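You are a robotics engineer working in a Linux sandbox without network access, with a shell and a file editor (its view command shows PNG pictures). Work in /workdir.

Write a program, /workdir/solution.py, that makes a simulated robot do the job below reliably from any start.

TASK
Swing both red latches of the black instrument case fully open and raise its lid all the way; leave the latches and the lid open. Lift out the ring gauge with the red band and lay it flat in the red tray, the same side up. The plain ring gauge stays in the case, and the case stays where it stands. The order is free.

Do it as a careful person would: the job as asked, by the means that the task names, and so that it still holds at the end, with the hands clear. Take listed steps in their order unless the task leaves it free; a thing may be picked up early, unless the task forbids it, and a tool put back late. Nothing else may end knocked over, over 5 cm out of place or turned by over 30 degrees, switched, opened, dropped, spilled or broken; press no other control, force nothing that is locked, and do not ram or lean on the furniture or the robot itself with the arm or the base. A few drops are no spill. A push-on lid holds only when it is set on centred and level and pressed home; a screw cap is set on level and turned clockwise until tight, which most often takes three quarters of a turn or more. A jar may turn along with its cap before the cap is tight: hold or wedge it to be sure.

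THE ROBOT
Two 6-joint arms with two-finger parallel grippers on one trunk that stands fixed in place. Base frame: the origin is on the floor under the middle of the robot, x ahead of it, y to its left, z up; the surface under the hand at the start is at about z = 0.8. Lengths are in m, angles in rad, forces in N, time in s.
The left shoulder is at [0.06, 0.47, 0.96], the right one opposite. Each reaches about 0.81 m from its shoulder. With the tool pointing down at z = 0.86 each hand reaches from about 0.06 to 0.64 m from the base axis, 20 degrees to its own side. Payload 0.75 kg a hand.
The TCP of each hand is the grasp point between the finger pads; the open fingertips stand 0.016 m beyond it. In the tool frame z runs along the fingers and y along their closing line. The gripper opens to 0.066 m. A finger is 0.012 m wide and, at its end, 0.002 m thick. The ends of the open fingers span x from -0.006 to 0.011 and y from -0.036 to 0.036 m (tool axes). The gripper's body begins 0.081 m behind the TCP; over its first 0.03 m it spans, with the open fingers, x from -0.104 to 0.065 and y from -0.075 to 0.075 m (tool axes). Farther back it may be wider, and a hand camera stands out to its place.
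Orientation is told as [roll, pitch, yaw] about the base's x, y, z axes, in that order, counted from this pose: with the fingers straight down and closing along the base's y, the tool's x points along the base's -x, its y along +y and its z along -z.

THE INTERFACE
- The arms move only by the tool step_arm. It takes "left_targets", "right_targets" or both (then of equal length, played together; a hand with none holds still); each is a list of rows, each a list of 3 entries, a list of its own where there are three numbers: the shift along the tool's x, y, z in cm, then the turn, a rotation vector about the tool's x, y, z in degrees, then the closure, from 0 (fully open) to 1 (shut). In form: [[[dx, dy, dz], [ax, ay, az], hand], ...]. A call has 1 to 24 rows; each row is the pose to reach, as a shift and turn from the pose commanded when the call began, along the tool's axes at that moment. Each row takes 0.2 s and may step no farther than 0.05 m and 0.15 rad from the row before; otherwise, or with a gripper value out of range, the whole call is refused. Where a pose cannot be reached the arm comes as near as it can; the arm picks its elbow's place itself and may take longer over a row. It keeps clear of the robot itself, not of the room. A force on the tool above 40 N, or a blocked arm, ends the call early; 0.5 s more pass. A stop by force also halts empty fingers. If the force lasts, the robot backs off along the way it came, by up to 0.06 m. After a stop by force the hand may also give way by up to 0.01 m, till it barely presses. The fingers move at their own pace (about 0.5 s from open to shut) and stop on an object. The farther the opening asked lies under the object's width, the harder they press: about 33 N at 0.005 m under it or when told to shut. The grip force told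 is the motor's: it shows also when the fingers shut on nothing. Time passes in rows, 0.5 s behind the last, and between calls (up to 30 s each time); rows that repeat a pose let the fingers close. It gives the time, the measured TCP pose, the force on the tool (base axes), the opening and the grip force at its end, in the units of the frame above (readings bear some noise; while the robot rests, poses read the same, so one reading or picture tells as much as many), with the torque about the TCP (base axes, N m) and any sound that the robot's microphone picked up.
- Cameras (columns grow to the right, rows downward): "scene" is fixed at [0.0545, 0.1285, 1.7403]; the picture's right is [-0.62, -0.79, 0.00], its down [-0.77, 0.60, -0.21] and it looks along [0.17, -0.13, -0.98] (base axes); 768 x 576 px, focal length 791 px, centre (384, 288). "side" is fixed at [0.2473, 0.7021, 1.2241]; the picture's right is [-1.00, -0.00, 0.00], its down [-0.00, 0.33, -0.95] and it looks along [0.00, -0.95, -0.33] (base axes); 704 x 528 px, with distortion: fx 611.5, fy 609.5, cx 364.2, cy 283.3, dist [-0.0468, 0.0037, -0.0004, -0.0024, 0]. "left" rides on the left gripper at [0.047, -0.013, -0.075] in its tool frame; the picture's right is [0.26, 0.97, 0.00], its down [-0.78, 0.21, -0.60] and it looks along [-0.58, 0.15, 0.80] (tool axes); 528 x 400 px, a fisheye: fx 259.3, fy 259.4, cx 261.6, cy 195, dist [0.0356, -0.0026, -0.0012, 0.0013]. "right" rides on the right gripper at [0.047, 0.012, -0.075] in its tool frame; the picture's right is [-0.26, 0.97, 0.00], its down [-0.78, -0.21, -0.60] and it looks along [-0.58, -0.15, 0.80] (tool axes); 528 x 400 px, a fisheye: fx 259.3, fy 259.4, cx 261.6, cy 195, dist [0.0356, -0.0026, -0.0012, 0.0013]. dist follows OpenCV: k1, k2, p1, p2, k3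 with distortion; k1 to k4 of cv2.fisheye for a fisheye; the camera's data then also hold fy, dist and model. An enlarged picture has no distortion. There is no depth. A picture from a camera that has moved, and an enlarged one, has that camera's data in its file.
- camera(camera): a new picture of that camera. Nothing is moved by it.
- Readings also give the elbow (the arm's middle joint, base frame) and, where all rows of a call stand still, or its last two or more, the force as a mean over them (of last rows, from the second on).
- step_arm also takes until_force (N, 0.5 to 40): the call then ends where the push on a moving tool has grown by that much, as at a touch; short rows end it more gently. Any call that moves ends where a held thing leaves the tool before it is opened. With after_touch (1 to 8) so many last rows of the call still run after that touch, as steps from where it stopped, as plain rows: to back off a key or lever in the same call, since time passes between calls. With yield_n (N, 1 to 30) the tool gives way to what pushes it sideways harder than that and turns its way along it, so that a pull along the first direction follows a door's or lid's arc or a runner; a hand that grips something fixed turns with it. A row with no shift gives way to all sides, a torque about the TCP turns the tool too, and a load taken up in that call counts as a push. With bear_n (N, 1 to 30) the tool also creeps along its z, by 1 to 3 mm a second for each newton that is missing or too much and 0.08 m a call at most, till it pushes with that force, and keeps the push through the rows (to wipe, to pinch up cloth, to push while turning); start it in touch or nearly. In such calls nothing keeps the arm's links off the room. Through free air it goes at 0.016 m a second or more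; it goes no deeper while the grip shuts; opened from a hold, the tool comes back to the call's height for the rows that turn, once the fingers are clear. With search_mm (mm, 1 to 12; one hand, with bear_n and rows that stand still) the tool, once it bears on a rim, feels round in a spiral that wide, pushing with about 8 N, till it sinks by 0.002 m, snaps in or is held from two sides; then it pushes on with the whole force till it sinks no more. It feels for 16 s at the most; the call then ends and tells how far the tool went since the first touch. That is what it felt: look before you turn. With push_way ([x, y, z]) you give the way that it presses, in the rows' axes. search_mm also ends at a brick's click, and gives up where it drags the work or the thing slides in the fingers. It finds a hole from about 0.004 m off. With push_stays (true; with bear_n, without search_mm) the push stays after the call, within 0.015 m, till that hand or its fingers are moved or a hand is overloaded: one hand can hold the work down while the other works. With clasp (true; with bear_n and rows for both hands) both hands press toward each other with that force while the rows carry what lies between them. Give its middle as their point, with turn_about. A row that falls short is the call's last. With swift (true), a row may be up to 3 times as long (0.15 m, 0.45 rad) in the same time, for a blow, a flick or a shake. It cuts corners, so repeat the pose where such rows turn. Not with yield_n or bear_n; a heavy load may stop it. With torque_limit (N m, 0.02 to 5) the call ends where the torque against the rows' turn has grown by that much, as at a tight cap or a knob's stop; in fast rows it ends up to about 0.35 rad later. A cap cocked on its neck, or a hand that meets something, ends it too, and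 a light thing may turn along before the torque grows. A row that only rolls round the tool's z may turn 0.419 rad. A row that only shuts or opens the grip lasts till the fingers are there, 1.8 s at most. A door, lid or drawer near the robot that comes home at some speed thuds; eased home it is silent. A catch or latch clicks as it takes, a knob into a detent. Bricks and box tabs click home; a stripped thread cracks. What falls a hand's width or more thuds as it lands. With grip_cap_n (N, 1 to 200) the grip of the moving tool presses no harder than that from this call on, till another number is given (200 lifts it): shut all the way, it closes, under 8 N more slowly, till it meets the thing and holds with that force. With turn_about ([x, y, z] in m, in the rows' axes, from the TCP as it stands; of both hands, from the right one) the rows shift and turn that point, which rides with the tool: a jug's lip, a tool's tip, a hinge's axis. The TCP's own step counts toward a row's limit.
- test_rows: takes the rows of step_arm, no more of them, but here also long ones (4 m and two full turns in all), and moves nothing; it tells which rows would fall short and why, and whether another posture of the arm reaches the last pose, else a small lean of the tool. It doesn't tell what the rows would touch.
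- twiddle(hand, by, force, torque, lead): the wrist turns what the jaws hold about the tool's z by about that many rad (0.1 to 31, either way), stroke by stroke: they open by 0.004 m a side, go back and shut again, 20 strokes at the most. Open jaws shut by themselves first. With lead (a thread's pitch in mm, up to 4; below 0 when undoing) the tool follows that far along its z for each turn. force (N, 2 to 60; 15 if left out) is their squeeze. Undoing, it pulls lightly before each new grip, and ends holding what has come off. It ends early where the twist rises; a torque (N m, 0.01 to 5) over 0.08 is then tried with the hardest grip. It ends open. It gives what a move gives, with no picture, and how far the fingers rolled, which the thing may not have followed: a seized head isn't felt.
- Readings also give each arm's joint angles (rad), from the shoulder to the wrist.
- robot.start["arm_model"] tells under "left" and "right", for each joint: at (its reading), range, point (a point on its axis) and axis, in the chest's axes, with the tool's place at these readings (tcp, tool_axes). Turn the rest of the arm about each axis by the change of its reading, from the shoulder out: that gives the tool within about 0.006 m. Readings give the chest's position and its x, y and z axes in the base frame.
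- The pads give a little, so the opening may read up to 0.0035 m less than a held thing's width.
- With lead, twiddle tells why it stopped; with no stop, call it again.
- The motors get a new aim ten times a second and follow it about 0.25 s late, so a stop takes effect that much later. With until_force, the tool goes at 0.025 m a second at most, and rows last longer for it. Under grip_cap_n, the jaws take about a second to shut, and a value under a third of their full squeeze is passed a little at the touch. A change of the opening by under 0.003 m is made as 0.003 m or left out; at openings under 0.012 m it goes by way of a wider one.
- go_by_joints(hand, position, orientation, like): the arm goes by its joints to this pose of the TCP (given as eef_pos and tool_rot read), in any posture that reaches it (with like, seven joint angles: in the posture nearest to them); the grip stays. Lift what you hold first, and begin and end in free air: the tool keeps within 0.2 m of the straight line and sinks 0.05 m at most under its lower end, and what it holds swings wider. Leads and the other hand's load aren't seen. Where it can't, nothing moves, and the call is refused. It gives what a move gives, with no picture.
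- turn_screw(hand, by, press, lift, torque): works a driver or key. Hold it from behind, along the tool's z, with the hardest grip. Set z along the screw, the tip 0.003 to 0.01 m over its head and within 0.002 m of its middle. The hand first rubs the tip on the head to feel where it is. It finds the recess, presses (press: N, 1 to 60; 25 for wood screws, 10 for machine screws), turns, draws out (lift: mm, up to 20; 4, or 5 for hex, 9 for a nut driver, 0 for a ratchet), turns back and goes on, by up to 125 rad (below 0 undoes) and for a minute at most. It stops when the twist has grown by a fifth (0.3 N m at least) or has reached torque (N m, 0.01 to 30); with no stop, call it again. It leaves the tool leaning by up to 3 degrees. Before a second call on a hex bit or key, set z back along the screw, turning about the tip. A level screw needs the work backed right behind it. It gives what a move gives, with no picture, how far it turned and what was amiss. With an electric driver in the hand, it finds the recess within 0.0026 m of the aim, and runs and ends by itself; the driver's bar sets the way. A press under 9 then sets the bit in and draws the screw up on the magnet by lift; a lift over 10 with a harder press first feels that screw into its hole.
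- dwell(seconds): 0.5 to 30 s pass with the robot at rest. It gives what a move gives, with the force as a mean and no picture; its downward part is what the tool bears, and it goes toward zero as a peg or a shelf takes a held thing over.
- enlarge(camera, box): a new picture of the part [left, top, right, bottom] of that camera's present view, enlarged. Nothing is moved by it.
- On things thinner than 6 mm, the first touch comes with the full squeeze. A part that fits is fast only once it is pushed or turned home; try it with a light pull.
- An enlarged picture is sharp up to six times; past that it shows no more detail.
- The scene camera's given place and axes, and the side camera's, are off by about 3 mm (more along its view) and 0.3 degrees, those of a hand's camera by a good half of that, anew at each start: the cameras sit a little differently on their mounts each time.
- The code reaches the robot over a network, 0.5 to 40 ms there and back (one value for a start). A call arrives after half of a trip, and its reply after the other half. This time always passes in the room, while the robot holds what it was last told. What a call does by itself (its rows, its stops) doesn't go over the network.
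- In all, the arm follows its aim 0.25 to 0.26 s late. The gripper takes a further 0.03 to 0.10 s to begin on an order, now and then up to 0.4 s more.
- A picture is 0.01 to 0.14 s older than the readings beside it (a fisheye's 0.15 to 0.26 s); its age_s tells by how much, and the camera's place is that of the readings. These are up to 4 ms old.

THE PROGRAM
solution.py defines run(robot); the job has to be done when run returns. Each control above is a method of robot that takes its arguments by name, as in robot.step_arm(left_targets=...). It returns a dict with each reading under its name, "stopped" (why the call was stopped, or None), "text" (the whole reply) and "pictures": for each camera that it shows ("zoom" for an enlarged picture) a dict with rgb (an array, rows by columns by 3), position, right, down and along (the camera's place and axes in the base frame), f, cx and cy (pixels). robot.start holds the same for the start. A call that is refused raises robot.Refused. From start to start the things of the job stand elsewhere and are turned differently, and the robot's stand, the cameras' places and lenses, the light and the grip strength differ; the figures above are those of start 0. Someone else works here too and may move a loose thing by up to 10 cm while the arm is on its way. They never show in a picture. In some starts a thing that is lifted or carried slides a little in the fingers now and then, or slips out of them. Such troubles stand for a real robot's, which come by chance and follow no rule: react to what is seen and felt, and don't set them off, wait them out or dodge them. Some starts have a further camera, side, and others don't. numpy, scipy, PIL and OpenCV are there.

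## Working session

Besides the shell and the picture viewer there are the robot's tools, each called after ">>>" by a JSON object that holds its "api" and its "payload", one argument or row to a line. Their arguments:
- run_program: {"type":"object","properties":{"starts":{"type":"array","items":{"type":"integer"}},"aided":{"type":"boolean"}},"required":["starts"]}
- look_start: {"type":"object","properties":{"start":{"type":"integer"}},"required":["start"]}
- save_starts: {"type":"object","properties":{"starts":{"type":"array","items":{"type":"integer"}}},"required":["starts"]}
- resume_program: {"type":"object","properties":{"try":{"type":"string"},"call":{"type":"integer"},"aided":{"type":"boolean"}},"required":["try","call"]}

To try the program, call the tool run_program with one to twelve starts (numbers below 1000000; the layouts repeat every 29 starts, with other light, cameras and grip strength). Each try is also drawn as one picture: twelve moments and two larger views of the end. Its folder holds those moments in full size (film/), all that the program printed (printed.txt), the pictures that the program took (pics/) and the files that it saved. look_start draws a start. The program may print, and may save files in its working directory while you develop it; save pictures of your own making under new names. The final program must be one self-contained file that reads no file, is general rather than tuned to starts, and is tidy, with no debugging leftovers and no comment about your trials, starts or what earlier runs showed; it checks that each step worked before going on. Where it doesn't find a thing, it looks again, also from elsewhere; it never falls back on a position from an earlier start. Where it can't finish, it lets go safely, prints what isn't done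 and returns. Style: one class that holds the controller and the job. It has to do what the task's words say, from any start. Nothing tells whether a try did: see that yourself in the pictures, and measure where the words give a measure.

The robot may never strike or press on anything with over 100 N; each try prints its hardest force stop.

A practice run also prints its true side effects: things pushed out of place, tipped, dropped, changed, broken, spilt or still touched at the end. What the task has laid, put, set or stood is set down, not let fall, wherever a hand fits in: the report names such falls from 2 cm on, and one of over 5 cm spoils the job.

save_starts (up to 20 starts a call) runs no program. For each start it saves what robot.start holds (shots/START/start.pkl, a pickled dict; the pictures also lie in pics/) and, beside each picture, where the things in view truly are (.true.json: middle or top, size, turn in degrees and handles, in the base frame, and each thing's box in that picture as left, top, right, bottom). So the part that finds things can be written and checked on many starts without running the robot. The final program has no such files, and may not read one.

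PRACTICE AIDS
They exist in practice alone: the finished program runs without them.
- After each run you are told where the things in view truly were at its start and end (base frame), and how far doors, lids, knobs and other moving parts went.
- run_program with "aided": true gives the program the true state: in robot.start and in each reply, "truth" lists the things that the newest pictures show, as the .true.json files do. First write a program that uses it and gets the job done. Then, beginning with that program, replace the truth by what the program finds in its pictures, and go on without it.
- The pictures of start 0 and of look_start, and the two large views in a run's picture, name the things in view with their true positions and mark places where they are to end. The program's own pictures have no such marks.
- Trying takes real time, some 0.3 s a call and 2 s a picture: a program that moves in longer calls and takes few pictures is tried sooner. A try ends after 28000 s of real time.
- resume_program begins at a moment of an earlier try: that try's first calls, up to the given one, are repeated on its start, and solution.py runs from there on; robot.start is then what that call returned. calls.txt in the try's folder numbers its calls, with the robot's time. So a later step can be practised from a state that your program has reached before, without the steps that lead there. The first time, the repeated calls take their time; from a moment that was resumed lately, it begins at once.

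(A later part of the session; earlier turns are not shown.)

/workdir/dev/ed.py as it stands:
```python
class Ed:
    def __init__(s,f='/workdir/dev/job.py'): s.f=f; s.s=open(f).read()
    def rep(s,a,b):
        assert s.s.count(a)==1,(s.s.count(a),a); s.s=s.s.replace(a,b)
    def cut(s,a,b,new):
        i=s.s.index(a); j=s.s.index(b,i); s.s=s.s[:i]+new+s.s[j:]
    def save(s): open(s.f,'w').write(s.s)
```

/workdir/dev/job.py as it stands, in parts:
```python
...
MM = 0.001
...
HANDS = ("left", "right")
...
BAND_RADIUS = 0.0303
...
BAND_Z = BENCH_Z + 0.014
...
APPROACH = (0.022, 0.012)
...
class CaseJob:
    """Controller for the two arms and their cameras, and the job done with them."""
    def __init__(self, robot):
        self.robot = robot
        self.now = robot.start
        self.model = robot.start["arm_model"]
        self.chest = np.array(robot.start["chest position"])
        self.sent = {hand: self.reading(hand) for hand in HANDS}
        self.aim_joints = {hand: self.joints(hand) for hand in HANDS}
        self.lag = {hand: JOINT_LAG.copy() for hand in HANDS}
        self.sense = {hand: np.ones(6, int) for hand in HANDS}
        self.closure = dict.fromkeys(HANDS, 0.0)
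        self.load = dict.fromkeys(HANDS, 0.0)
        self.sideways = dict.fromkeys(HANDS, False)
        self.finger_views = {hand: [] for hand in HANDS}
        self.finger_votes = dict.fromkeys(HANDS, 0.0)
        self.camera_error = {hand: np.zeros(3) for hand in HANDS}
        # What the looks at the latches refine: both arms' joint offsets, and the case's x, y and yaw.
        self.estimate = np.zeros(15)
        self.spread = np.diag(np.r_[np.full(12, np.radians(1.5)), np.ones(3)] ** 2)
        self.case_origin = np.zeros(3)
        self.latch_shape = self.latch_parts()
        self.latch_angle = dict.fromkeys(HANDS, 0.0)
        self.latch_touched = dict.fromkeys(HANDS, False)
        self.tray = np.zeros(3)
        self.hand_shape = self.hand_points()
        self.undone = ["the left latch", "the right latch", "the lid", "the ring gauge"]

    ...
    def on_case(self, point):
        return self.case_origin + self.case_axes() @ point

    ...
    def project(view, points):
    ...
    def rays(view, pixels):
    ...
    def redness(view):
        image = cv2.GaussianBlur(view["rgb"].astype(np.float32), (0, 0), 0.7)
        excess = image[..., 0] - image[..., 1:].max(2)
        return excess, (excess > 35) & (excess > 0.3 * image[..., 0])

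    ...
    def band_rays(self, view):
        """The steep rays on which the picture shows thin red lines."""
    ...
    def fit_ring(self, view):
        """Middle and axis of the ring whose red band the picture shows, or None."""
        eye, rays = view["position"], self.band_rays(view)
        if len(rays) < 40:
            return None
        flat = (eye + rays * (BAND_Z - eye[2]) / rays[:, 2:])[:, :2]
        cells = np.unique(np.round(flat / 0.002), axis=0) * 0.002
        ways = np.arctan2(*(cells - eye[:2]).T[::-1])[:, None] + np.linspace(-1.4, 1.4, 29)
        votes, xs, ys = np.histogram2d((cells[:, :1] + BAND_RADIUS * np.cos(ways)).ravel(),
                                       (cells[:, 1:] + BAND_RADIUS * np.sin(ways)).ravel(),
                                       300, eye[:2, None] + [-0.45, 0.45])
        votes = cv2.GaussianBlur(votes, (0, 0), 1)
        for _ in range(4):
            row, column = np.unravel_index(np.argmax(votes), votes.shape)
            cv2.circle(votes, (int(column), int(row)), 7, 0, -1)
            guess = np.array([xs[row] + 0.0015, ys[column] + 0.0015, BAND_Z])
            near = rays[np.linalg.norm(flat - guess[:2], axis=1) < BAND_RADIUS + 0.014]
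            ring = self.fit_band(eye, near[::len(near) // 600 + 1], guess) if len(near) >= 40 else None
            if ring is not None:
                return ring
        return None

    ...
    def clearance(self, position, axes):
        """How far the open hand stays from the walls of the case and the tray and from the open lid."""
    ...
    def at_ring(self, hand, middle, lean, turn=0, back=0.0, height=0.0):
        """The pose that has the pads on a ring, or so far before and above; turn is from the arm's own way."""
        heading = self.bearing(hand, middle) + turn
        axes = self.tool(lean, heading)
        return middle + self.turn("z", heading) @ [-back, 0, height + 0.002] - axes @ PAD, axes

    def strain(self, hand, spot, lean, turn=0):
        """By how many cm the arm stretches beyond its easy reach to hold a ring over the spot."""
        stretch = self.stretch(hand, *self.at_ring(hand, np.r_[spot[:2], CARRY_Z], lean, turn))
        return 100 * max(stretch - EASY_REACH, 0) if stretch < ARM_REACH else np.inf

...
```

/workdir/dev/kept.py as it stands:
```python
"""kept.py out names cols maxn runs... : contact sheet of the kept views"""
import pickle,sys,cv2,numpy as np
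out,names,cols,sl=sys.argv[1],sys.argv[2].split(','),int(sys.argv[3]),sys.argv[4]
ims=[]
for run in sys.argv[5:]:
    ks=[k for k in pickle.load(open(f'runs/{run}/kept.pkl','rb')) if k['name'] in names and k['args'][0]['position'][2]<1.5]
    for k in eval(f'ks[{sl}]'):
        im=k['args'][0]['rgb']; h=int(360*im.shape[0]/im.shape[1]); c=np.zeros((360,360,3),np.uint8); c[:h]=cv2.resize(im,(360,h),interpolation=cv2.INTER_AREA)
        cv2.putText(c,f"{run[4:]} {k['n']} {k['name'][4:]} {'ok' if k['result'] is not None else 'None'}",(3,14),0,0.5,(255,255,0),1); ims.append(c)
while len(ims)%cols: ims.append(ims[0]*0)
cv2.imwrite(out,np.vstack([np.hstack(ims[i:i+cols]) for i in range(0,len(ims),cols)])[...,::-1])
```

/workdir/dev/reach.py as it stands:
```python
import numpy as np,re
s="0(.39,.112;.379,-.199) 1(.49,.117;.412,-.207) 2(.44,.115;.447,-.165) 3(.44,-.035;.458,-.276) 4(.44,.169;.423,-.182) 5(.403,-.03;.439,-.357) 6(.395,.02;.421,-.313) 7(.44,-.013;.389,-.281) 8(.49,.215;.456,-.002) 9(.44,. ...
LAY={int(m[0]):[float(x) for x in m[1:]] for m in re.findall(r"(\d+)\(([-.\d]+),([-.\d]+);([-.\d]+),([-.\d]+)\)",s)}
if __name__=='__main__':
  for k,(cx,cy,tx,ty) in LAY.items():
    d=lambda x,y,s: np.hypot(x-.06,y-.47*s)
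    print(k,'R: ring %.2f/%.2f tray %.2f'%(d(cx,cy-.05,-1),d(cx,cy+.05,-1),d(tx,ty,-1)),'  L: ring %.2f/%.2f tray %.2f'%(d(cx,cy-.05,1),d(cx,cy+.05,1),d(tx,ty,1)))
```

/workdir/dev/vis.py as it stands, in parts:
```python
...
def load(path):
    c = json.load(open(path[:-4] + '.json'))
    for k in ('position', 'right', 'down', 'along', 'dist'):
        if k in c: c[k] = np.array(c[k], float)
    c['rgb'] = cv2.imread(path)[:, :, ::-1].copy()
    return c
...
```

```bash
cd /workdir; awk '$1>=124 && $1<=191' runs/026_start41/dev.txt | sed 's/L80([^)]*) //; s/lid100.0 //' | cut -c1-150; python3 dev/kept.py /tmp/v.png fit_ring 4 "2:18" 026_start41
```

```text
124    . r 8 [498, -25, 827] e [-0.2, 1.8, 2.5] w 0.0656 R80(5,5,0) ring[0.495,-0.017,0.814]t0
125    . r 2 [498, -25, 827] e [-0.1, 1.5, 2.5] w 0.0597 R80(5,5,0) ring[0.496,-0.018,0.814]t0
125 take_ring right -> True  | R80(5,5,0) ring[0.496,-0.018,0.814]t0
126    . r 7 [497, -22, 863] e [0.9, -0.9, 5.0] w 0.0597 R80(5,5,0) ring[0.495,-0.015,0.85]t1
127    . r 2 [499, -25, 869] e [-1.4, 2.0, -0.7] w 0.0597 R80(5,5,0) ring[0.498,-0.018,0.856]t0
128    . r 10 [474, -105, 878] e [-5.7, -6.6, -9.8] w 0.0 R80(5,5,0) ring[0.467,-0.068,0.834]t49
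128 STOPPED stopped in row 8 (right hand): the held thing left the tool; the commanded pose is now the measured one
129 joints right [0.73, 0.44, 0.0, 1.71, 0.02, 0.34, -0.06] [0.728, 0.447, 0.0, 1.716, 0.019, 0.346, -0.052] None
129 set_down right -> False  | R80(5,5,0) ring[0.467,-0.068,0.834]t49
129 deliver_ring right -> None  | R80(5,5,0) ring[0.467,-0.068,0.834]t49
130    . r 2 [474, -106, 875] e [0.7, 0.6, 2.6] w 0.0 R80(5,5,0) ring[0.467,-0.068,0.834]t49
131    . r 2 [474, -106, 876] e [0.4, 0.3, 1.8] w 0.0659 R80(5,5,0) ring[0.464,-0.042,0.814]t0
132    . r 7 [474, -106, 926] e [0.4, 0.7, 2.0] w 0.0659 R80(5,5,0) ring[0.464,-0.042,0.814]t0
133    . r 5 [435, -105, 968] e [-0.2, -0.1, 1.6] w 0.0659 R80(5,5,0) ring[0.464,-0.042,0.814]t0
134    . r 15 [220, -419, 1100] e [0.3, -1.5, 0.5] w 0.0659 R80(5,5,0) ring[0.464,-0.042,0.814]t0
135 fit_tray -> [0.442,-0.198,45.139] (0.990,0.890)[[0.441,-0.203,0.812],46.0] | R80(5,5,0) ring[0.464,-0.042,0.814]t0
135 shows_disc -> False 0.0 | R80(5,5,0) ring[0.464,-0.042,0.814]t0
136    . r 17 [417, -216, 935] e [0.1, -0.2, 0.7] w 0.0659 R80(5,5,0) ring[0.464,-0.042,0.814]t0
138 shows_disc -> False 0.0 | R80(5,5,0) ring[0.464,-0.042,0.814]t0
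139    . r 7 [452, -126, 933] e [0.9, 1.3, 2.5] w 0.0659 R80(5,5,0) ring[0.464,-0.042,0.814]t0
140    . r 2 [453, -125, 935] e [0.1, 0.4, 0.4] w 0.0659 R80(5,5,0) ring[0.464,-0.042,0.814]t0
142 fit_ring -> ([469.0,-42.6,812.4],[-17.6,-22.5,999.6]) (1.000,100,(1.800,-1.000,-1.600,1.300,-1.000)) | R80(5,5,0) ring[0.464,-0.042,0.814]t0
142 choose_grasp -> (right,30,0,[0.442,-0.198,45.139])  | R80(5,5,0) ring[0.464,-0.042,0.814]t0
143    . r 7 [452, -59, 865] e [0.2, -1.3, -1.1] w 0.0659 R80(5,5,0) ring[0.464,-0.042,0.814]t0
144    . r 2 [453, -59, 863] e [-0.0, -1.1, 0.5] w 0.0659 R80(5,5,0) ring[0.464,-0.042,0.814]t0
146 fit_ring -> ([468.8,-42.6,812.3],[1.6,-3.4,1000.0]) (1.000,110,(1.400,0.800,-1.700,0.200,0.100)) | R80(5,5,0) ring[0.464,-0.042,0.814]t0
147    . r 5 [454, -56, 848] e [-2.1, -4.4, -12.1] w 0.0656 R80(5,5,0) ring[0.464,-0.042,0.814]t0
148    . r 2 [454, -56, 848] e [-2.0, -4.3, -11.9] w 0.0656 R80(5,5,0) ring[0.464,-0.042,0.814]t0
149    . r 2 [454, -56, 847] e [-2.0, -4.2, -11.8] w 0.0654 R80(5,5,0) ring[0.464,-0.042,0.814]t0
150    . r 2 [454, -56, 848] e [-1.9, -4.2, -11.9] w 0.0658 R80(5,5,0) ring[0.464,-0.042,0.814]t0
150 take_ring right -> False  | R80(5,5,0) ring[0.464,-0.042,0.814]t0
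151    . r 8 [452, -61, 883] e [0.6, 1.1, 3.1] w 0.0659 R80(2,2,0) ring[0.462,-0.046,0.814]t0
152    . r 5 [447, -66, 932] e [0.9, 1.1, 3.1] w 0.0659 R80(2,2,0) ring[0.462,-0.046,0.814]t0
153    . r 2 [448, -65, 936] e [-0.4, 0.1, -0.9] w 0.0659 R80(2,2,0) ring[0.462,-0.046,0.814]t0
155 fit_ring -> ([466.8,-47.0,813.2],[-6.7,-1.2,1000.0]) (1.000,120,(1.400,-0.600,-0.800,0.100,-0.400)) | R80(2,2,0) ring[0.462,-0.046,0.814]t0
155 choose_grasp -> (right,30,-15,[0.442,-0.198,45.139])  | R80(2,2,0) ring[0.462,-0.046,0.814]t0
156    . r 7 [446, -59, 864] e [0.7, -0.1, 0.9] w 0.0659 R80(2,2,0) ring[0.462,-0.046,0.814]t0
157    . r 2 [446, -60, 864] e [0.1, 0.4, 1.0] w 0.0659 R80(2,2,0) ring[0.462,-0.046,0.814]t0
159 fit_ring -> ([466.6,-47.1,812.5],[-0.1,2.3,1000.0]) (1.000,120,(-0.300,1.300,-1.500,-0.100,-0.000)) | R80(2,2,0) ring[0.462,-0.046,0.814]t0
160    . r 5 [450, -58, 854] e [-3.8, -1.8, -18.2] w 0.0659 R80(5,3,0) ring[0.464,-0.044,0.814]t0
160 take_ring right -> False  | R80(5,3,0) ring[0.464,-0.044,0.814]t0
161    . r 7 [445, -60, 883] e [0.8, 0.2, 3.1] w 0.0659 R80(5,3,0) ring[0.464,-0.044,0.814]t0
162    . r 6 [445, -69, 933] e [0.7, -0.0, 2.9] w 0.0659 R80(5,3,0) ring[0.464,-0.044,0.814]t0
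163    . r 2 [445, -69, 935] e [0.3, -0.2, 0.7] w 0.0659 R80(5,3,0) ring[0.464,-0.044,0.814]t0
165 fit_ring -> None (0.740,90,(-40.000,-18.900,19.900,-40.000,11.700)) | R80(5,3,0) ring[0.464,-0.044,0.814]t0
166    . r 5 [404, -70, 969] e [0.9, 0.3, 1.2] w 0.0659 R80(5,3,0) ring[0.464,-0.044,0.814]t0
167    . r 15 [218, -421, 1102] e [2.0, 0.8, -1.7] w 0.0659 R80(5,3,0) ring[0.464,-0.044,0.814]t0
168    . l 23 [475, 55, 929] e [2.6, -1.8, 6.0] w 0.0659 R80(5,3,0) ring[0.464,-0.044,0.814]t0
169    . l 2 [478, 52, 934] e [-0.7, 1.0, 1.1] w 0.0659 R80(5,3,0) ring[0.464,-0.044,0.814]t0
171 fit_ring -> ([467.4,-46.3,814.0],[-4.3,18.3,999.8]) (1.000,150,(0.700,-1.000,0.000,-1.100,-0.200)) | R80(5,3,0) ring[0.464,-0.044,0.814]t0
171 choose_grasp -> (right,35,0,[0.442,-0.198,45.139])  | R80(5,3,0) ring[0.464,-0.044,0.814]t0
172    . l 5 [440, 53, 964] e [-2.4, 0.1, 5.8] w 0.0659 R80(5,3,0) ring[0.464,-0.044,0.814]t0
173    . l 16 [220, 419, 1101] e [0.0, 0.9, -0.9] w 0.0659 R80(5,3,0) ring[0.464,-0.044,0.814]t0
174    . r 23 [450, -66, 864] e [0.2, 1.6, 1.4] w 0.0659 R80(5,3,0) ring[0.464,-0.044,0.814]t0
175    . r 2 [451, -63, 865] e [-0.8, -0.6, 0.1] w 0.0659 R80(5,3,0) ring[0.464,-0.044,0.814]t0
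177 fit_ring -> ([469.5,-44.1,811.7],[7.9,10.5,999.9]) (1.000,120,(2.900,0.000,-2.300,-0.600,0.500)) | R80(5,3,0) ring[0.464,-0.044,0.814]t0
178    . r 6 [452, -58, 848] e [0.0, -3.9, -13.0] w 0.0658 R80(5,3,0) ring[0.464,-0.044,0.814]t0
179    . r 2 [454, -56, 846] e [-1.4, -6.4, -11.4] w 0.0654 R80(5,3,0) ring[0.464,-0.044,0.814]t0
180    . r 2 [454, -56, 846] e [-1.6, -6.2, -11.2] w 0.065 R80(5,3,0) ring[0.464,-0.044,0.814]t0
181    . r 2 [454, -56, 845] e [-1.4, -5.7, -10.5] w 0.0646 R80(5,3,0) ring[0.464,-0.044,0.814]t0
181 take_ring right -> False  | R80(5,3,0) ring[0.464,-0.044,0.814]t0
182    . r 8 [453, -63, 881] e [-0.3, 1.3, 3.7] w 0.0659 R80(3,0,0) ring[0.463,-0.047,0.814]t0
183    . r 5 [445, -71, 932] e [0.5, 1.8, 3.1] w 0.0659 R80(3,0,0) ring[0.463,-0.047,0.814]t0
184    . r 2 [447, -69, 937] e [-0.9, 0.5, -1.6] w 0.0659 R80(3,0,0) ring[0.463,-0.047,0.814]t0
186 fit_ring -> ([467.6,-48.5,813.5],[-9.3,3.8,999.9]) (1.000,110,(0.400,-0.800,-0.500,-0.200,-0.500)) | R80(3,0,0) ring[0.463,-0.047,0.814]t0
186 choose_grasp -> (right,35,15,[0.442,-0.198,45.139])  | R80(3,0,0) ring[0.463,-0.047,0.814]t0
187    . r 7 [453, -70, 863] e [2.4, 0.3, 1.1] w 0.0659 R80(3,0,0) ring[0.463,-0.047,0.814]t0
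188    . r 2 [457, -69, 866] e [-0.9, -1.0, -1.4] w 0.0659 R80(3,0,0) ring[0.463,-0.047,0.814]t0
190 fit_ring -> None (0.630,90,(12.800,-40.000,1.300,-23.500,11.100)) | R80(3,0,0) ring[0.463,-0.047,0.814]t0
190 take_ring right -> False  | R80(3,0,0) ring[0.463,-0.047,0.814]t0
191    . r 7 [455, -71, 911] e [0.3, 1.3, 3.4] w 0.0659 R80(3,0,0) ring[0.463,-0.047,0.814]t0
```

View /tmp/v.png

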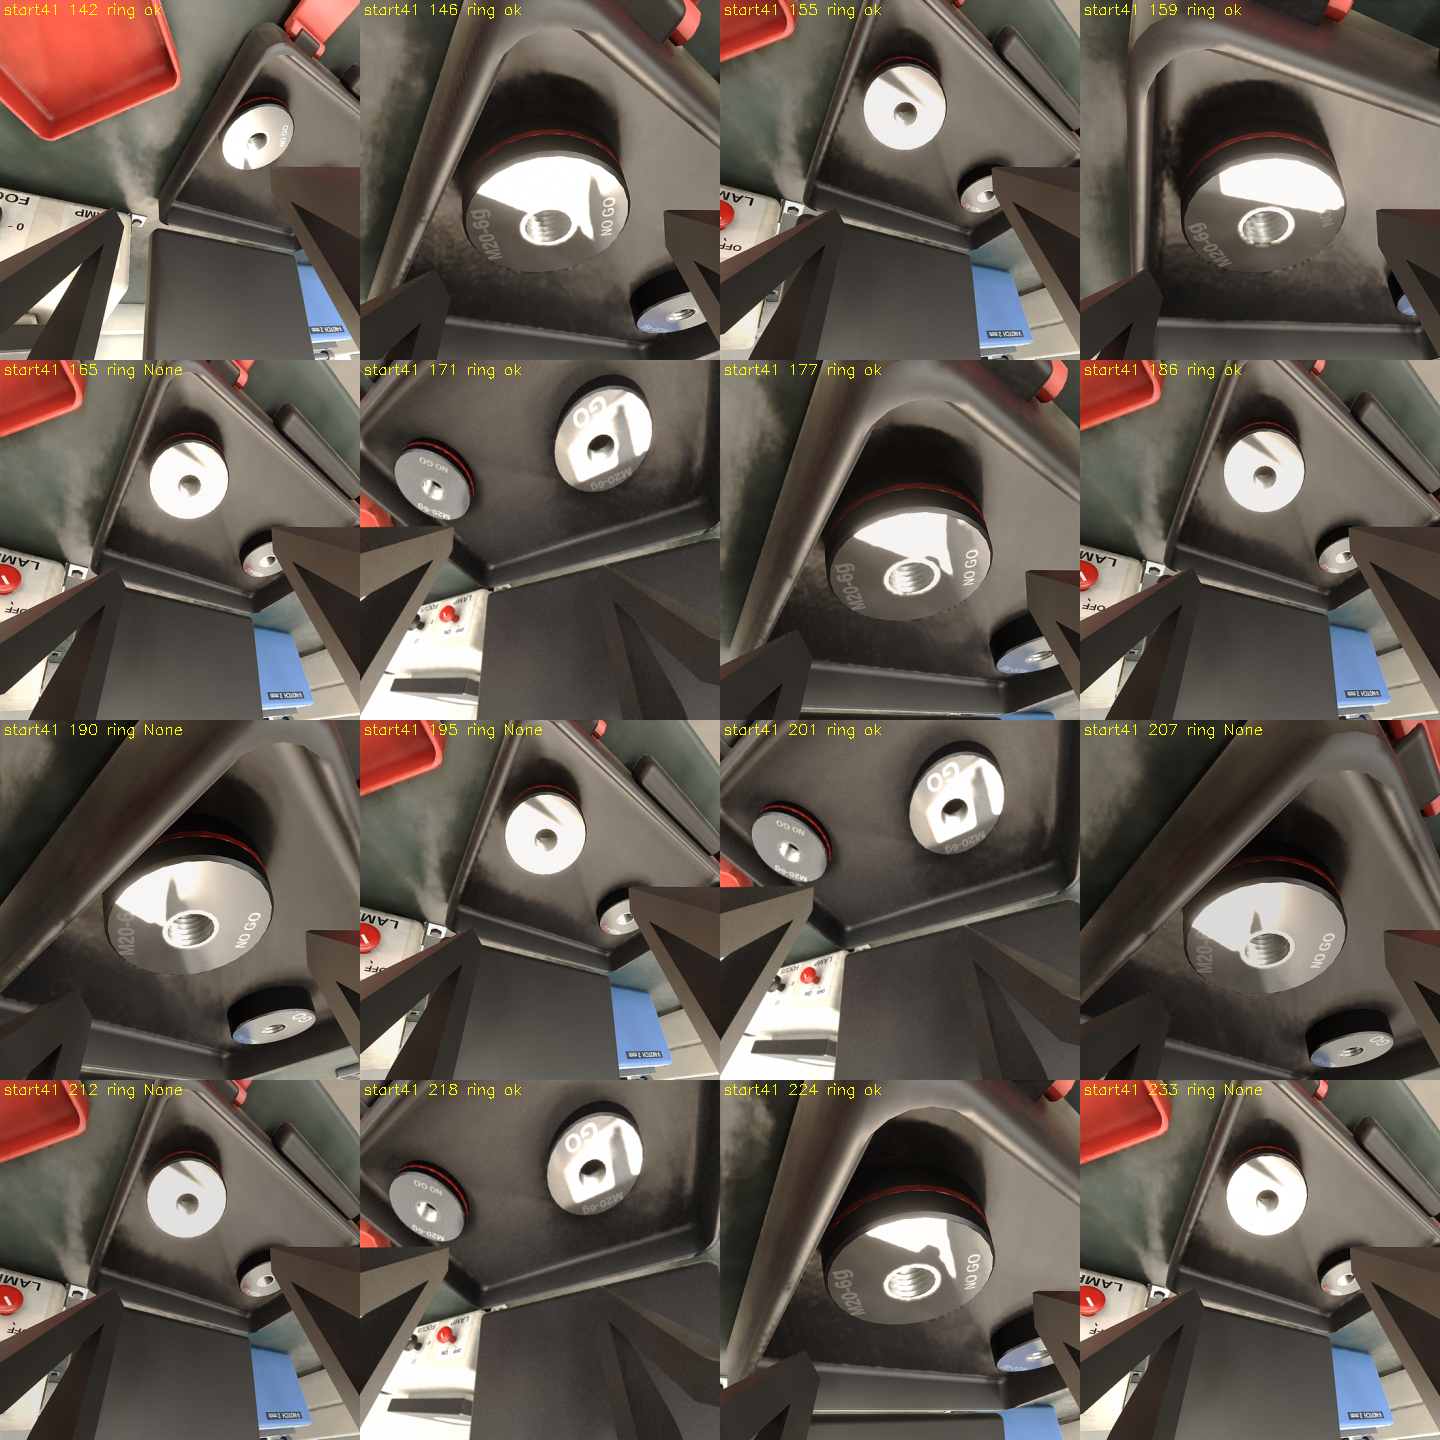

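```bash
cd /workdir; cat > dev/t_wall.py <<'EOF'
import pickle,sys,numpy as np,cv2
sys.path.insert(0,'dev')
from job import *
class R: pass
r=R(); r.start=pickle.load(open('shots/0/start.pkl','rb')); j=CaseJob(r)
ks=[k for k in pickle.load(open('runs/026_start41/kept.pkl','rb')) if k['name']=='fit_ring' and k['n'] in(146,171)]
ims=[]
for k in ks:
    j.__dict__.update(k['state']); v=k['args'][0]; im=(255*(v['rgb']/255.)**0.6).astype(np.uint8).copy()
    print(k['n'],j.case_origin,j.case_yaw,k['T']['right case latch']['pivot'],k['T']['left case latch']['pivot'],k['result'][0],k['T']['red-banded ring gauge']['centre'])
    for inset,z,c in((0,17,(0,255,0)),(4,17,(255,255,0)),(8,17,(255,0,255)),(4,-14,(0,255,255))):
        P=[(x,s*(120-inset),z) for s in(-1,1) for x in np.arange(4,184,6)]+[(x,y,z) for x in(4+inset,184-inset) for y in np.arange(-120,120,6)]
        for u in j.project(v,np.array([j.on_case(np.array(p)*MM) for p in P])):
            if abs(u).max()<5000: cv2.circle(im,tuple(np.round(u).astype(int).tolist()),1,c,-1)
    ims.append(cv2.resize(im,(640,640)))
cv2.imwrite('/tmp/v.png',np.hstack(ims)[...,::-1])
EOF
python3 dev/t_wall.py; grep -B3 -A3 SHORT runs/026_start30/dev.txt | sed 's/L80([^)]*) R80([^)]*) lid[0-9.]* //' | cut -c1-150;  grep -A40 "lift_lid" runs/026_start39/dev.txt | grep -v "^[0-9]*    \." | cut -c1-170 | head -16
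```

```text
146 [0.40555792 0.03264597 0.81890893] -1.0424328958596814 [0.401, -0.058, 0.819] [0.404, 0.126, 0.819] [ 0.46877896 -0.04264931  0.81232305] [0.464, -0.042, 0.814]
171 [0.40555792 0.03264597 0.81890893] -1.0424328958596814 [0.401, -0.06, 0.819] [0.405, 0.124, 0.819] [ 0.46741817 -0.04630165  0.8140056 ] [0.464, -0.044, 0.814]
125 deliver_ring left -> None  | ring[0.425,-0.059,0.815]t2
126    . l 2 [419, -56, 824] e [1.1, 4.4, -5.2] w 0.058 ring[0.424,-0.058,0.813]t2
127    . l 2 [418, -57, 823] e [2.1, 4.9, -4.6] w 0.0658 ring[0.423,-0.058,0.809]t0
127 SHORT ["row 1 (row 1: the arm can't take that pose from this posture; short by 0.0 m and 0.052 rad)"]
128 joints left [0.98, 0.78, 0.0, 1.35, -0.05, 0.3, 0.01] [0.984, 0.775, 0.0, 1.354, -0.049, 0.297, 0.003] None
129    . l 7 [417, -56, 868] e [1.2, -1.1, 5.9] w 0.0661 ring[0.423,-0.058,0.809]t0
130    . l 8 [377, -56, 967] e [0.9, -1.3, 2.5] w 0.0661 ring[0.423,-0.058,0.809]t0
80 lift_lid left -> True  | L80(3,-3,0) R80(6,-2,0) lid37.1 ring[0.466,0.019,0.814]t0
86 lid_angle -> 86.658  | L80(-7,-7,0) R80(4,-7,0) lid90.0 ring[0.462,0.019,0.814]t0
90 fit_latch left -> ([356.6,153.6,818.6],[0.053,80.787,2.697])  | L80(-7,-7,0) R80(4,-7,0) lid90.0 ring[0.462,0.019,0.814]t0
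90 sight_latch left left -> True ([356.6,153.5,818.7],[-1.4,-0.4,0.4,3.5,0.7,-1.0],80.796) | L80(-7,-7,0) R80(4,-7,0) lid90.0 ring[0.462,0.019,0.814]t0
90 lid_angle -> 90.219  | L80(-7,-7,0) R80(4,-7,0) lid90.0 ring[0.462,0.019,0.814]t0
94 lid_angle -> 94.655  | L80(-25,-27,0) R80(4,-25,0) lid100.0 ring[0.457,0.01,0.814]t0
98 fit_latch left -> None  | L80(-25,-27,0) R80(4,-25,0) lid100.0 ring[0.457,0.01,0.814]t0
98 sight_latch left left -> False ([356.6,153.5,818.7],[-1.4,-0.4,0.4,3.5,0.7,-1.0],80.796) | L80(-25,-27,0) R80(4,-25,0) lid100.0 ring[0.457,0.01,0.814]t0
101 find_case -> None ([358.6,39.7,819.0],9.186) | L80(-25,-27,0) R80(4,-25,0) lid100.0 ring[0.457,0.01,0.814]t0
105 fit_latch left -> ([338.5,133.5,818.5],[-0.232,80.563,0.072])  | L80(-25,-27,0) R80(4,-25,0) lid100.0 ring[0.457,0.01,0.814]t0
105 sight_latch left left -> True ([338.9,133.6,818.6],[-1.4,-0.4,0.4,3.5,0.7,-1.0],80.587) | L80(-25,-27,0) R80(4,-25,0) lid100.0 ring[0.457,0.01,0.814]t0
105 lid_angle -> 100.101  | L80(-25,-27,0) R80(4,-25,0) lid100.0 ring[0.457,0.01,0.814]t0
108 fit_tray -> [0.358,-0.271,-15.94] (1.000,0.950)[[0.357,-0.268,0.812],-16.0] | L80(-25,-27,0) R80(4,-25,0) lid100.0 ring[0.457,0.01,0.814]t0
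112 fit_ring -> ([456.2,8.5,813.7],[-10.0,-0.4,999.9]) (1.000,150,(-0.100,0.400,-0.300,0.000,-0.600)) | L80(-25,-27,0) R80(4,-25,0) lid100.0 ring[0.457,0.01,0.814]t0
112 choose_grasp -> (right,30,0,[0.358,-0.271,-15.94])  | L80(-25,-27,0) R80(4,-25,0) lid100.0 ring[0.457,0.01,0.814]t0
```

View /tmp/v.png

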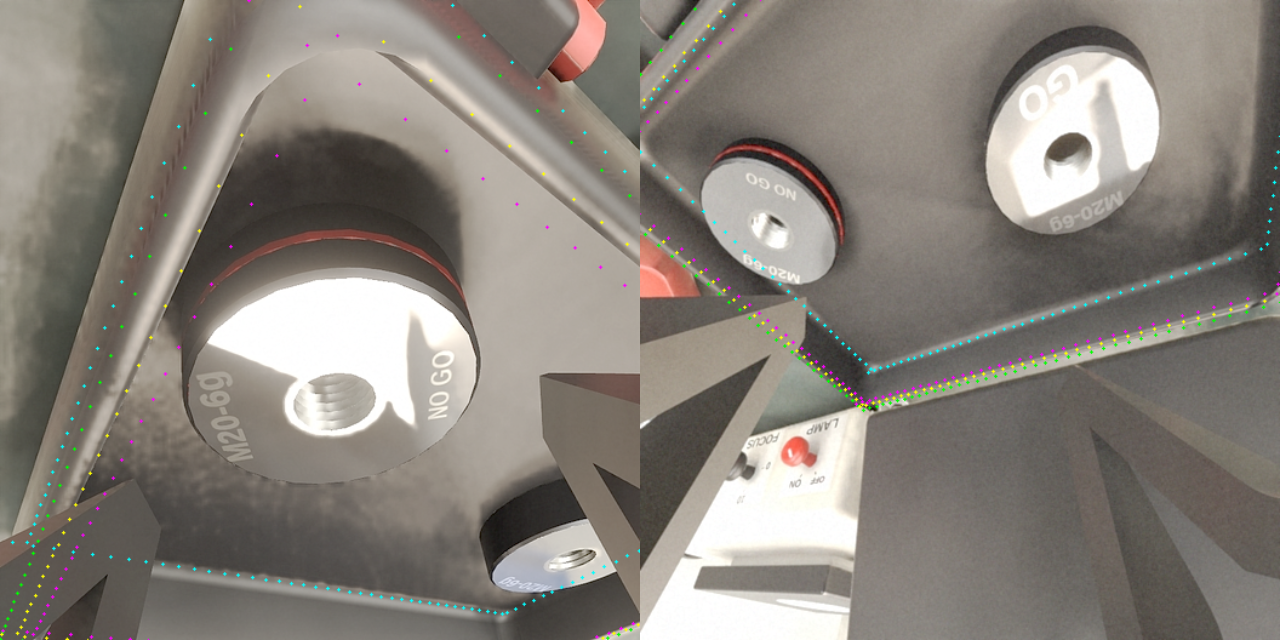

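```bash
cd /workdir; cat > dev/t_plan2.py <<'EOF'
import pickle,sys,numpy as np,cv2
sys.path.insert(0,'dev')
from job import *
class R: pass
r=R(); r.start=pickle.load(open('shots/0/start.pkl','rb')); j=CaseJob(r)
k=[k for k in pickle.load(open('runs/026_start41/kept.pkl','rb')) if k['name']=='fit_ring' and k['n']==142][0]
j.__dict__.update(k['state']); m=k['result'][0]
for hand in HANDS:
  for lean in (15,30,40):
    print(hand,lean,' '.join('%d:%.0f/%.0f/%.0f|%.1f'%(t,*[1000*j.clearance(*j.at_ring(hand,m,lean,t,*s)) for s in((0,0),(0.008,0.014),APPROACH)],j.strain(hand,m,lean,t)) for t in range(-90,91,15)))
EOF
python3 dev/t_plan2.py; cat dev/t_plan.py
```

```text
left 15 -90:2/10/1|inf -75:9/16/8|inf -60:11/16/19|inf -45:10/14/14|inf -30:6/10/8|inf -15:6/8/4|inf 0:6/9/2|inf 15:2/8/4|inf 30:-2/4/7|inf 45:-2/2/2|inf 60:-2/-1/-1|inf 75:-2/-2/-2|inf 90:-1/-1/-2|inf
left 30 -90:-0/-4/-15|inf -75:5/3/-5|inf -60:13/18/13|inf -45:10/14/14|7.4 -30:3/8/6|5.6 -15:1/5/1|4.4 0:1/5/-0|4.0 15:3/8/-0|4.4 30:0/5/3|5.6 45:-2/2/2|7.4 60:-2/-2/-1|inf 75:-1/-2/-2|inf 90:-1/-1/-1|inf
left 40 -90:-8/-12/-23|inf -75:-2/-4/-12|inf -60:8/13/8|inf -45:7/12/13|5.3 -30:1/6/4|2.9 -15:-1/3/-1|1.3 0:-1/3/-1|0.7 15:-1/3/-2|1.3 30:1/6/-0|2.9 45:-2/1/1|5.3 60:-2/-2/-1|inf 75:-2/-2/-2|inf 90:-2/-1/-1|inf
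right 15 -90:4/10/3|inf -75:-0/6/4|6.9 -60:-2/3/5|5.7 -45:-2/-0/-1|4.6 -30:-2/-1/-2|3.7 -15:-1/-1/-2|3.2 0:-1/0/-2|3.0 15:3/4/-2|3.2 30:6/9/0|3.7 45:10/13/4|4.6 60:6/7/-2|5.7 75:2/2/-2|6.9 90:-2/-1/-2|inf
right 30 -90:3/6/-0|inf -75:2/7/1|5.9 -60:-1/3/5|3.4 -45:-2/-1/-2|1.1 -30:-1/-2/-2|0.0 -15:-2/-1/-1|0.0 0:-1/-1/-1|0.0 15:-1/2/-1|0.0 30:3/5/-1|0.0 45:6/9/0|1.1 60:-0/4/-1|3.4 75:-2/-0/-2|5.9 90:-2/-3/-14|inf
right 40 -90:-1/3/-1|inf -75:-1/6/-1|5.5 -60:-0/4/1|2.1 -45:-2/-1/-2|0.0 -30:-1/-2/-2|0.0 -15:-2/-1/-1|0.0 0:-2/-1/-2|0.0 15:-2/-2/-1|0.0 30:-1/2/-2|0.0 45:1/6/-1|0.0 60:-2/1/-1|2.1 75:-1/-1/-2|5.5 90:-8/-11/-15|inf
import pickle,sys,numpy as np,time
sys.path.insert(0,'dev')
from job import *
from reach import LAY
import json
class R: pass
for s,(cx,cy,tx,ty) in LAY.items():
    r=R(); r.start=pickle.load(open(f'shots/{s}/start.pkl','rb')); j=CaseJob(r)
    T={t['name']:t for f in ('scene','left','right') for k,v in json.load(open(f'shots/{s}/pics/000_{f}.true.json')).items() if isinstance(v,list) for t in v}
    j.case_origin=np.array([cx-.094,cy,.819]); j.tray=np.array([tx,ty,T.get('scrap tray',{}).get('yaw',90)])
    spare=j.bare_spot(j.corrected('scene',r.start['pictures']['scene'])); o=[]
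    for dy in (-.05,.05):
        m=np.array([cx,cy+dy,.814]); t=time.time()
        try:
            h,lean,turn,goal=j.choose_grasp(m,UP,spare,[])
            o.append(f"{h[0]} {lean} {turn} {'relay' if goal is spare else 'tray'} {j.strain(h,m,lean,turn):.1f}/{j.strain(h,goal,lean):.1f} c{1000*min(j.clearance(*j.at_ring(h,m,lean,turn,*q)) for q in ((0,0),APPROACH)):.0f}")
        except RuntimeError as e: o.append('none')
    print(s,None if spare is None else spare.round(2).tolist(),*o,sep=' | ')
print(time.time()-t)
```

```bash
cd /workdir; python3 dev/t_plan.py > /tmp/plan_before.txt; cat > dev/t_ring3.py <<'EOF'
import pickle,sys,glob,numpy as np,cv2
sys.path.insert(0,'dev')
from job import *
class R: pass
r=R(); r.start=pickle.load(open('shots/0/start.pkl','rb')); j=CaseJob(r)
ks=[k for k in pickle.load(open('runs/026_start41/kept.pkl','rb')) if k['name']=='fit_ring' and k['n'] in(165,195,233,190,207,244,186,146)]
ims=[]
for k in ks:
    j.__dict__.update(k['state']); v=k['args'][0]; rays=j.band_rays(v); u=j.project(v,v['position']+rays).round().astype(int)
    c=j.project(v,np.array(k['T']['red-banded ring gauge']['centre']))[0].astype(int); ex=j.redness(v)[0]
    im=(255*(v['rgb']/255.)**0.6).astype(np.uint8).copy(); im[u[:,1].clip(0,im.shape[0]-1),u[:,0].clip(0,im.shape[1]-1)]=(0,255,0)
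    s=np.s_[max(c[1]-170,0):max(c[1]-170,0)+180,max(c[0]-180,0):max(c[0]-180,0)+360]
    ims.append(np.vstack([im[s],np.repeat((ex[s]*6).clip(0,255).astype(np.uint8)[...,None],3,2)])); print(k['n'],len(rays),j.fit_ring(v) is not None,v['rgb'].shape)
cv2.imwrite('/tmp/v.png',np.vstack([np.hstack(ims[:4]),np.hstack(ims[4:])])[...,::-1])
EOF
python3 dev/t_ring3.py
```

```text
146 3661 True (528, 528, 3)
165 2579 False (528, 528, 3)
186 2143 True (528, 528, 3)
190 1998 False (528, 528, 3)
195 2493 False (528, 528, 3)
207 2824 False (528, 528, 3)
233 2743 False (528, 528, 3)
244 1130 False (528, 528, 3)
```

View /tmp/v.png

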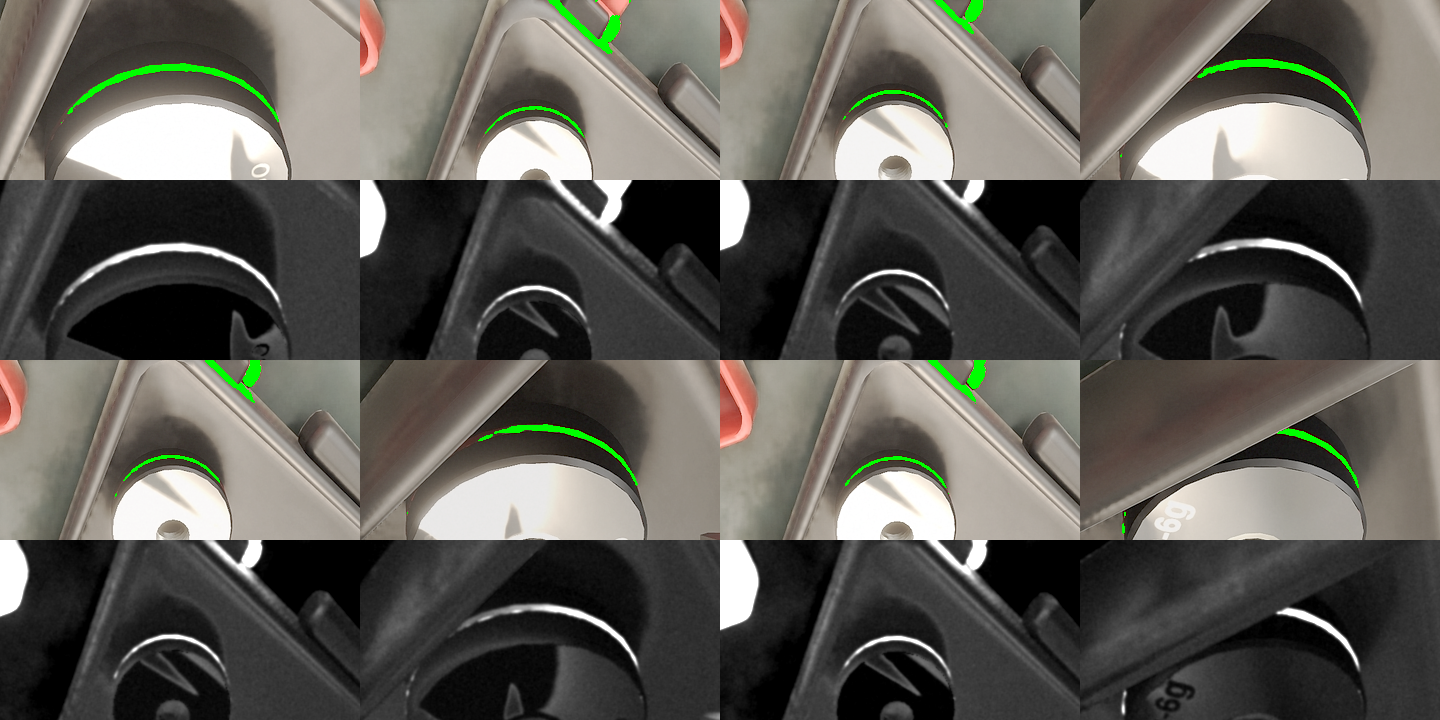

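```bash
cd /workdir; cat > dev/t_ring4.py <<'EOF'
import pickle,sys,glob,numpy as np,cv2,time
sys.path.insert(0,'dev')
from job import *
class R: pass
r=R(); r.start=pickle.load(open('shots/0/start.pkl','rb')); j=CaseJob(r)
n=ok=0; D=[]; tries=[]; f=j.fit_band; cnt=[0]
def g(*a): cnt[0]+=1; return f(*a)
j.fit_band=g
for run in sys.argv[1:]:
    for k in pickle.load(open(run+'/kept.pkl','rb')):
        if k['name']!='fit_ring' or 'red-banded ring gauge' not in k['T']: continue
        j.__dict__.update(k['state']); v=k['args'][0]; cnt[0]=0; res=j.fit_ring(v); n+=1; true=np.array(k['T']['red-banded ring gauge']['centre'])
        if res is not None: ok+=1; tries.append(cnt[0])
        if (res is None)!=(k['result'] is None): print(run[5:],k['n'],'now',None if res is None else ((res[0]-true)*1000).round(0))
        elif res is not None:
            D.append(np.linalg.norm(res[0]-k['result'][0])*1000)
            if np.linalg.norm(res[0]-true)>0.02: print(run[5:],k['n'],'far',((res[0]-true)*1000).round(0))
print(n,ok,np.bincount(tries),np.sort(D)[-5:].round(1))
EOF
cat > /tmp/e3.py <<'EOF'
import sys; sys.path.insert(0,'/workdir/dev')
from ed import Ed
e=Ed()
e.cut('''        votes, xs, ys = np.histogram2d(''','''            near = rays[''','''        xs, ys = eye[:2, None] + np.arange(-0.45, 0.45, 0.003)
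        inner, middle, outer = (np.histogram2d((cells[:, :1] + radius * np.cos(ways)).ravel(),
                                               (cells[:, 1:] + radius * np.sin(ways)).ravel(), (xs, ys))[0]
                                for radius in BAND_RADIUS + np.array([-0.008, 0, 0.008]))
        votes = cv2.GaussianBlur(middle - 0.7 * (inner + outer), (0, 0), 1)
        for _ in range(6):
            row, column = np.unravel_index(np.argmax(votes), votes.shape)
            cv2.circle(votes, (int(column), int(row)), 7, 0, -1)
            guess = np.array([xs[row] + 0.0015, ys[column] + 0.0015, BAND_Z])
''')
e.save()
EOF
python3 /tmp/e3.py; python3 dev/t_ring4.py runs/02[3-6]_*
```

```text
025_start21 135 far [-21.  12.  -2.]
025_start40 113 far [19. -6.  4.]
026_start41 165 now [ 5. -1. -2.]
026_start41 195 now [ 5. -2. -2.]
026_start41 212 now [ 4. -1. -1.]
026_start41 233 now [ 5. -0. -1.]
026_start41 249 now [ 5. -1. -1.]
179 176 [  0 176] [0. 0. 0. 0. 0.]
```

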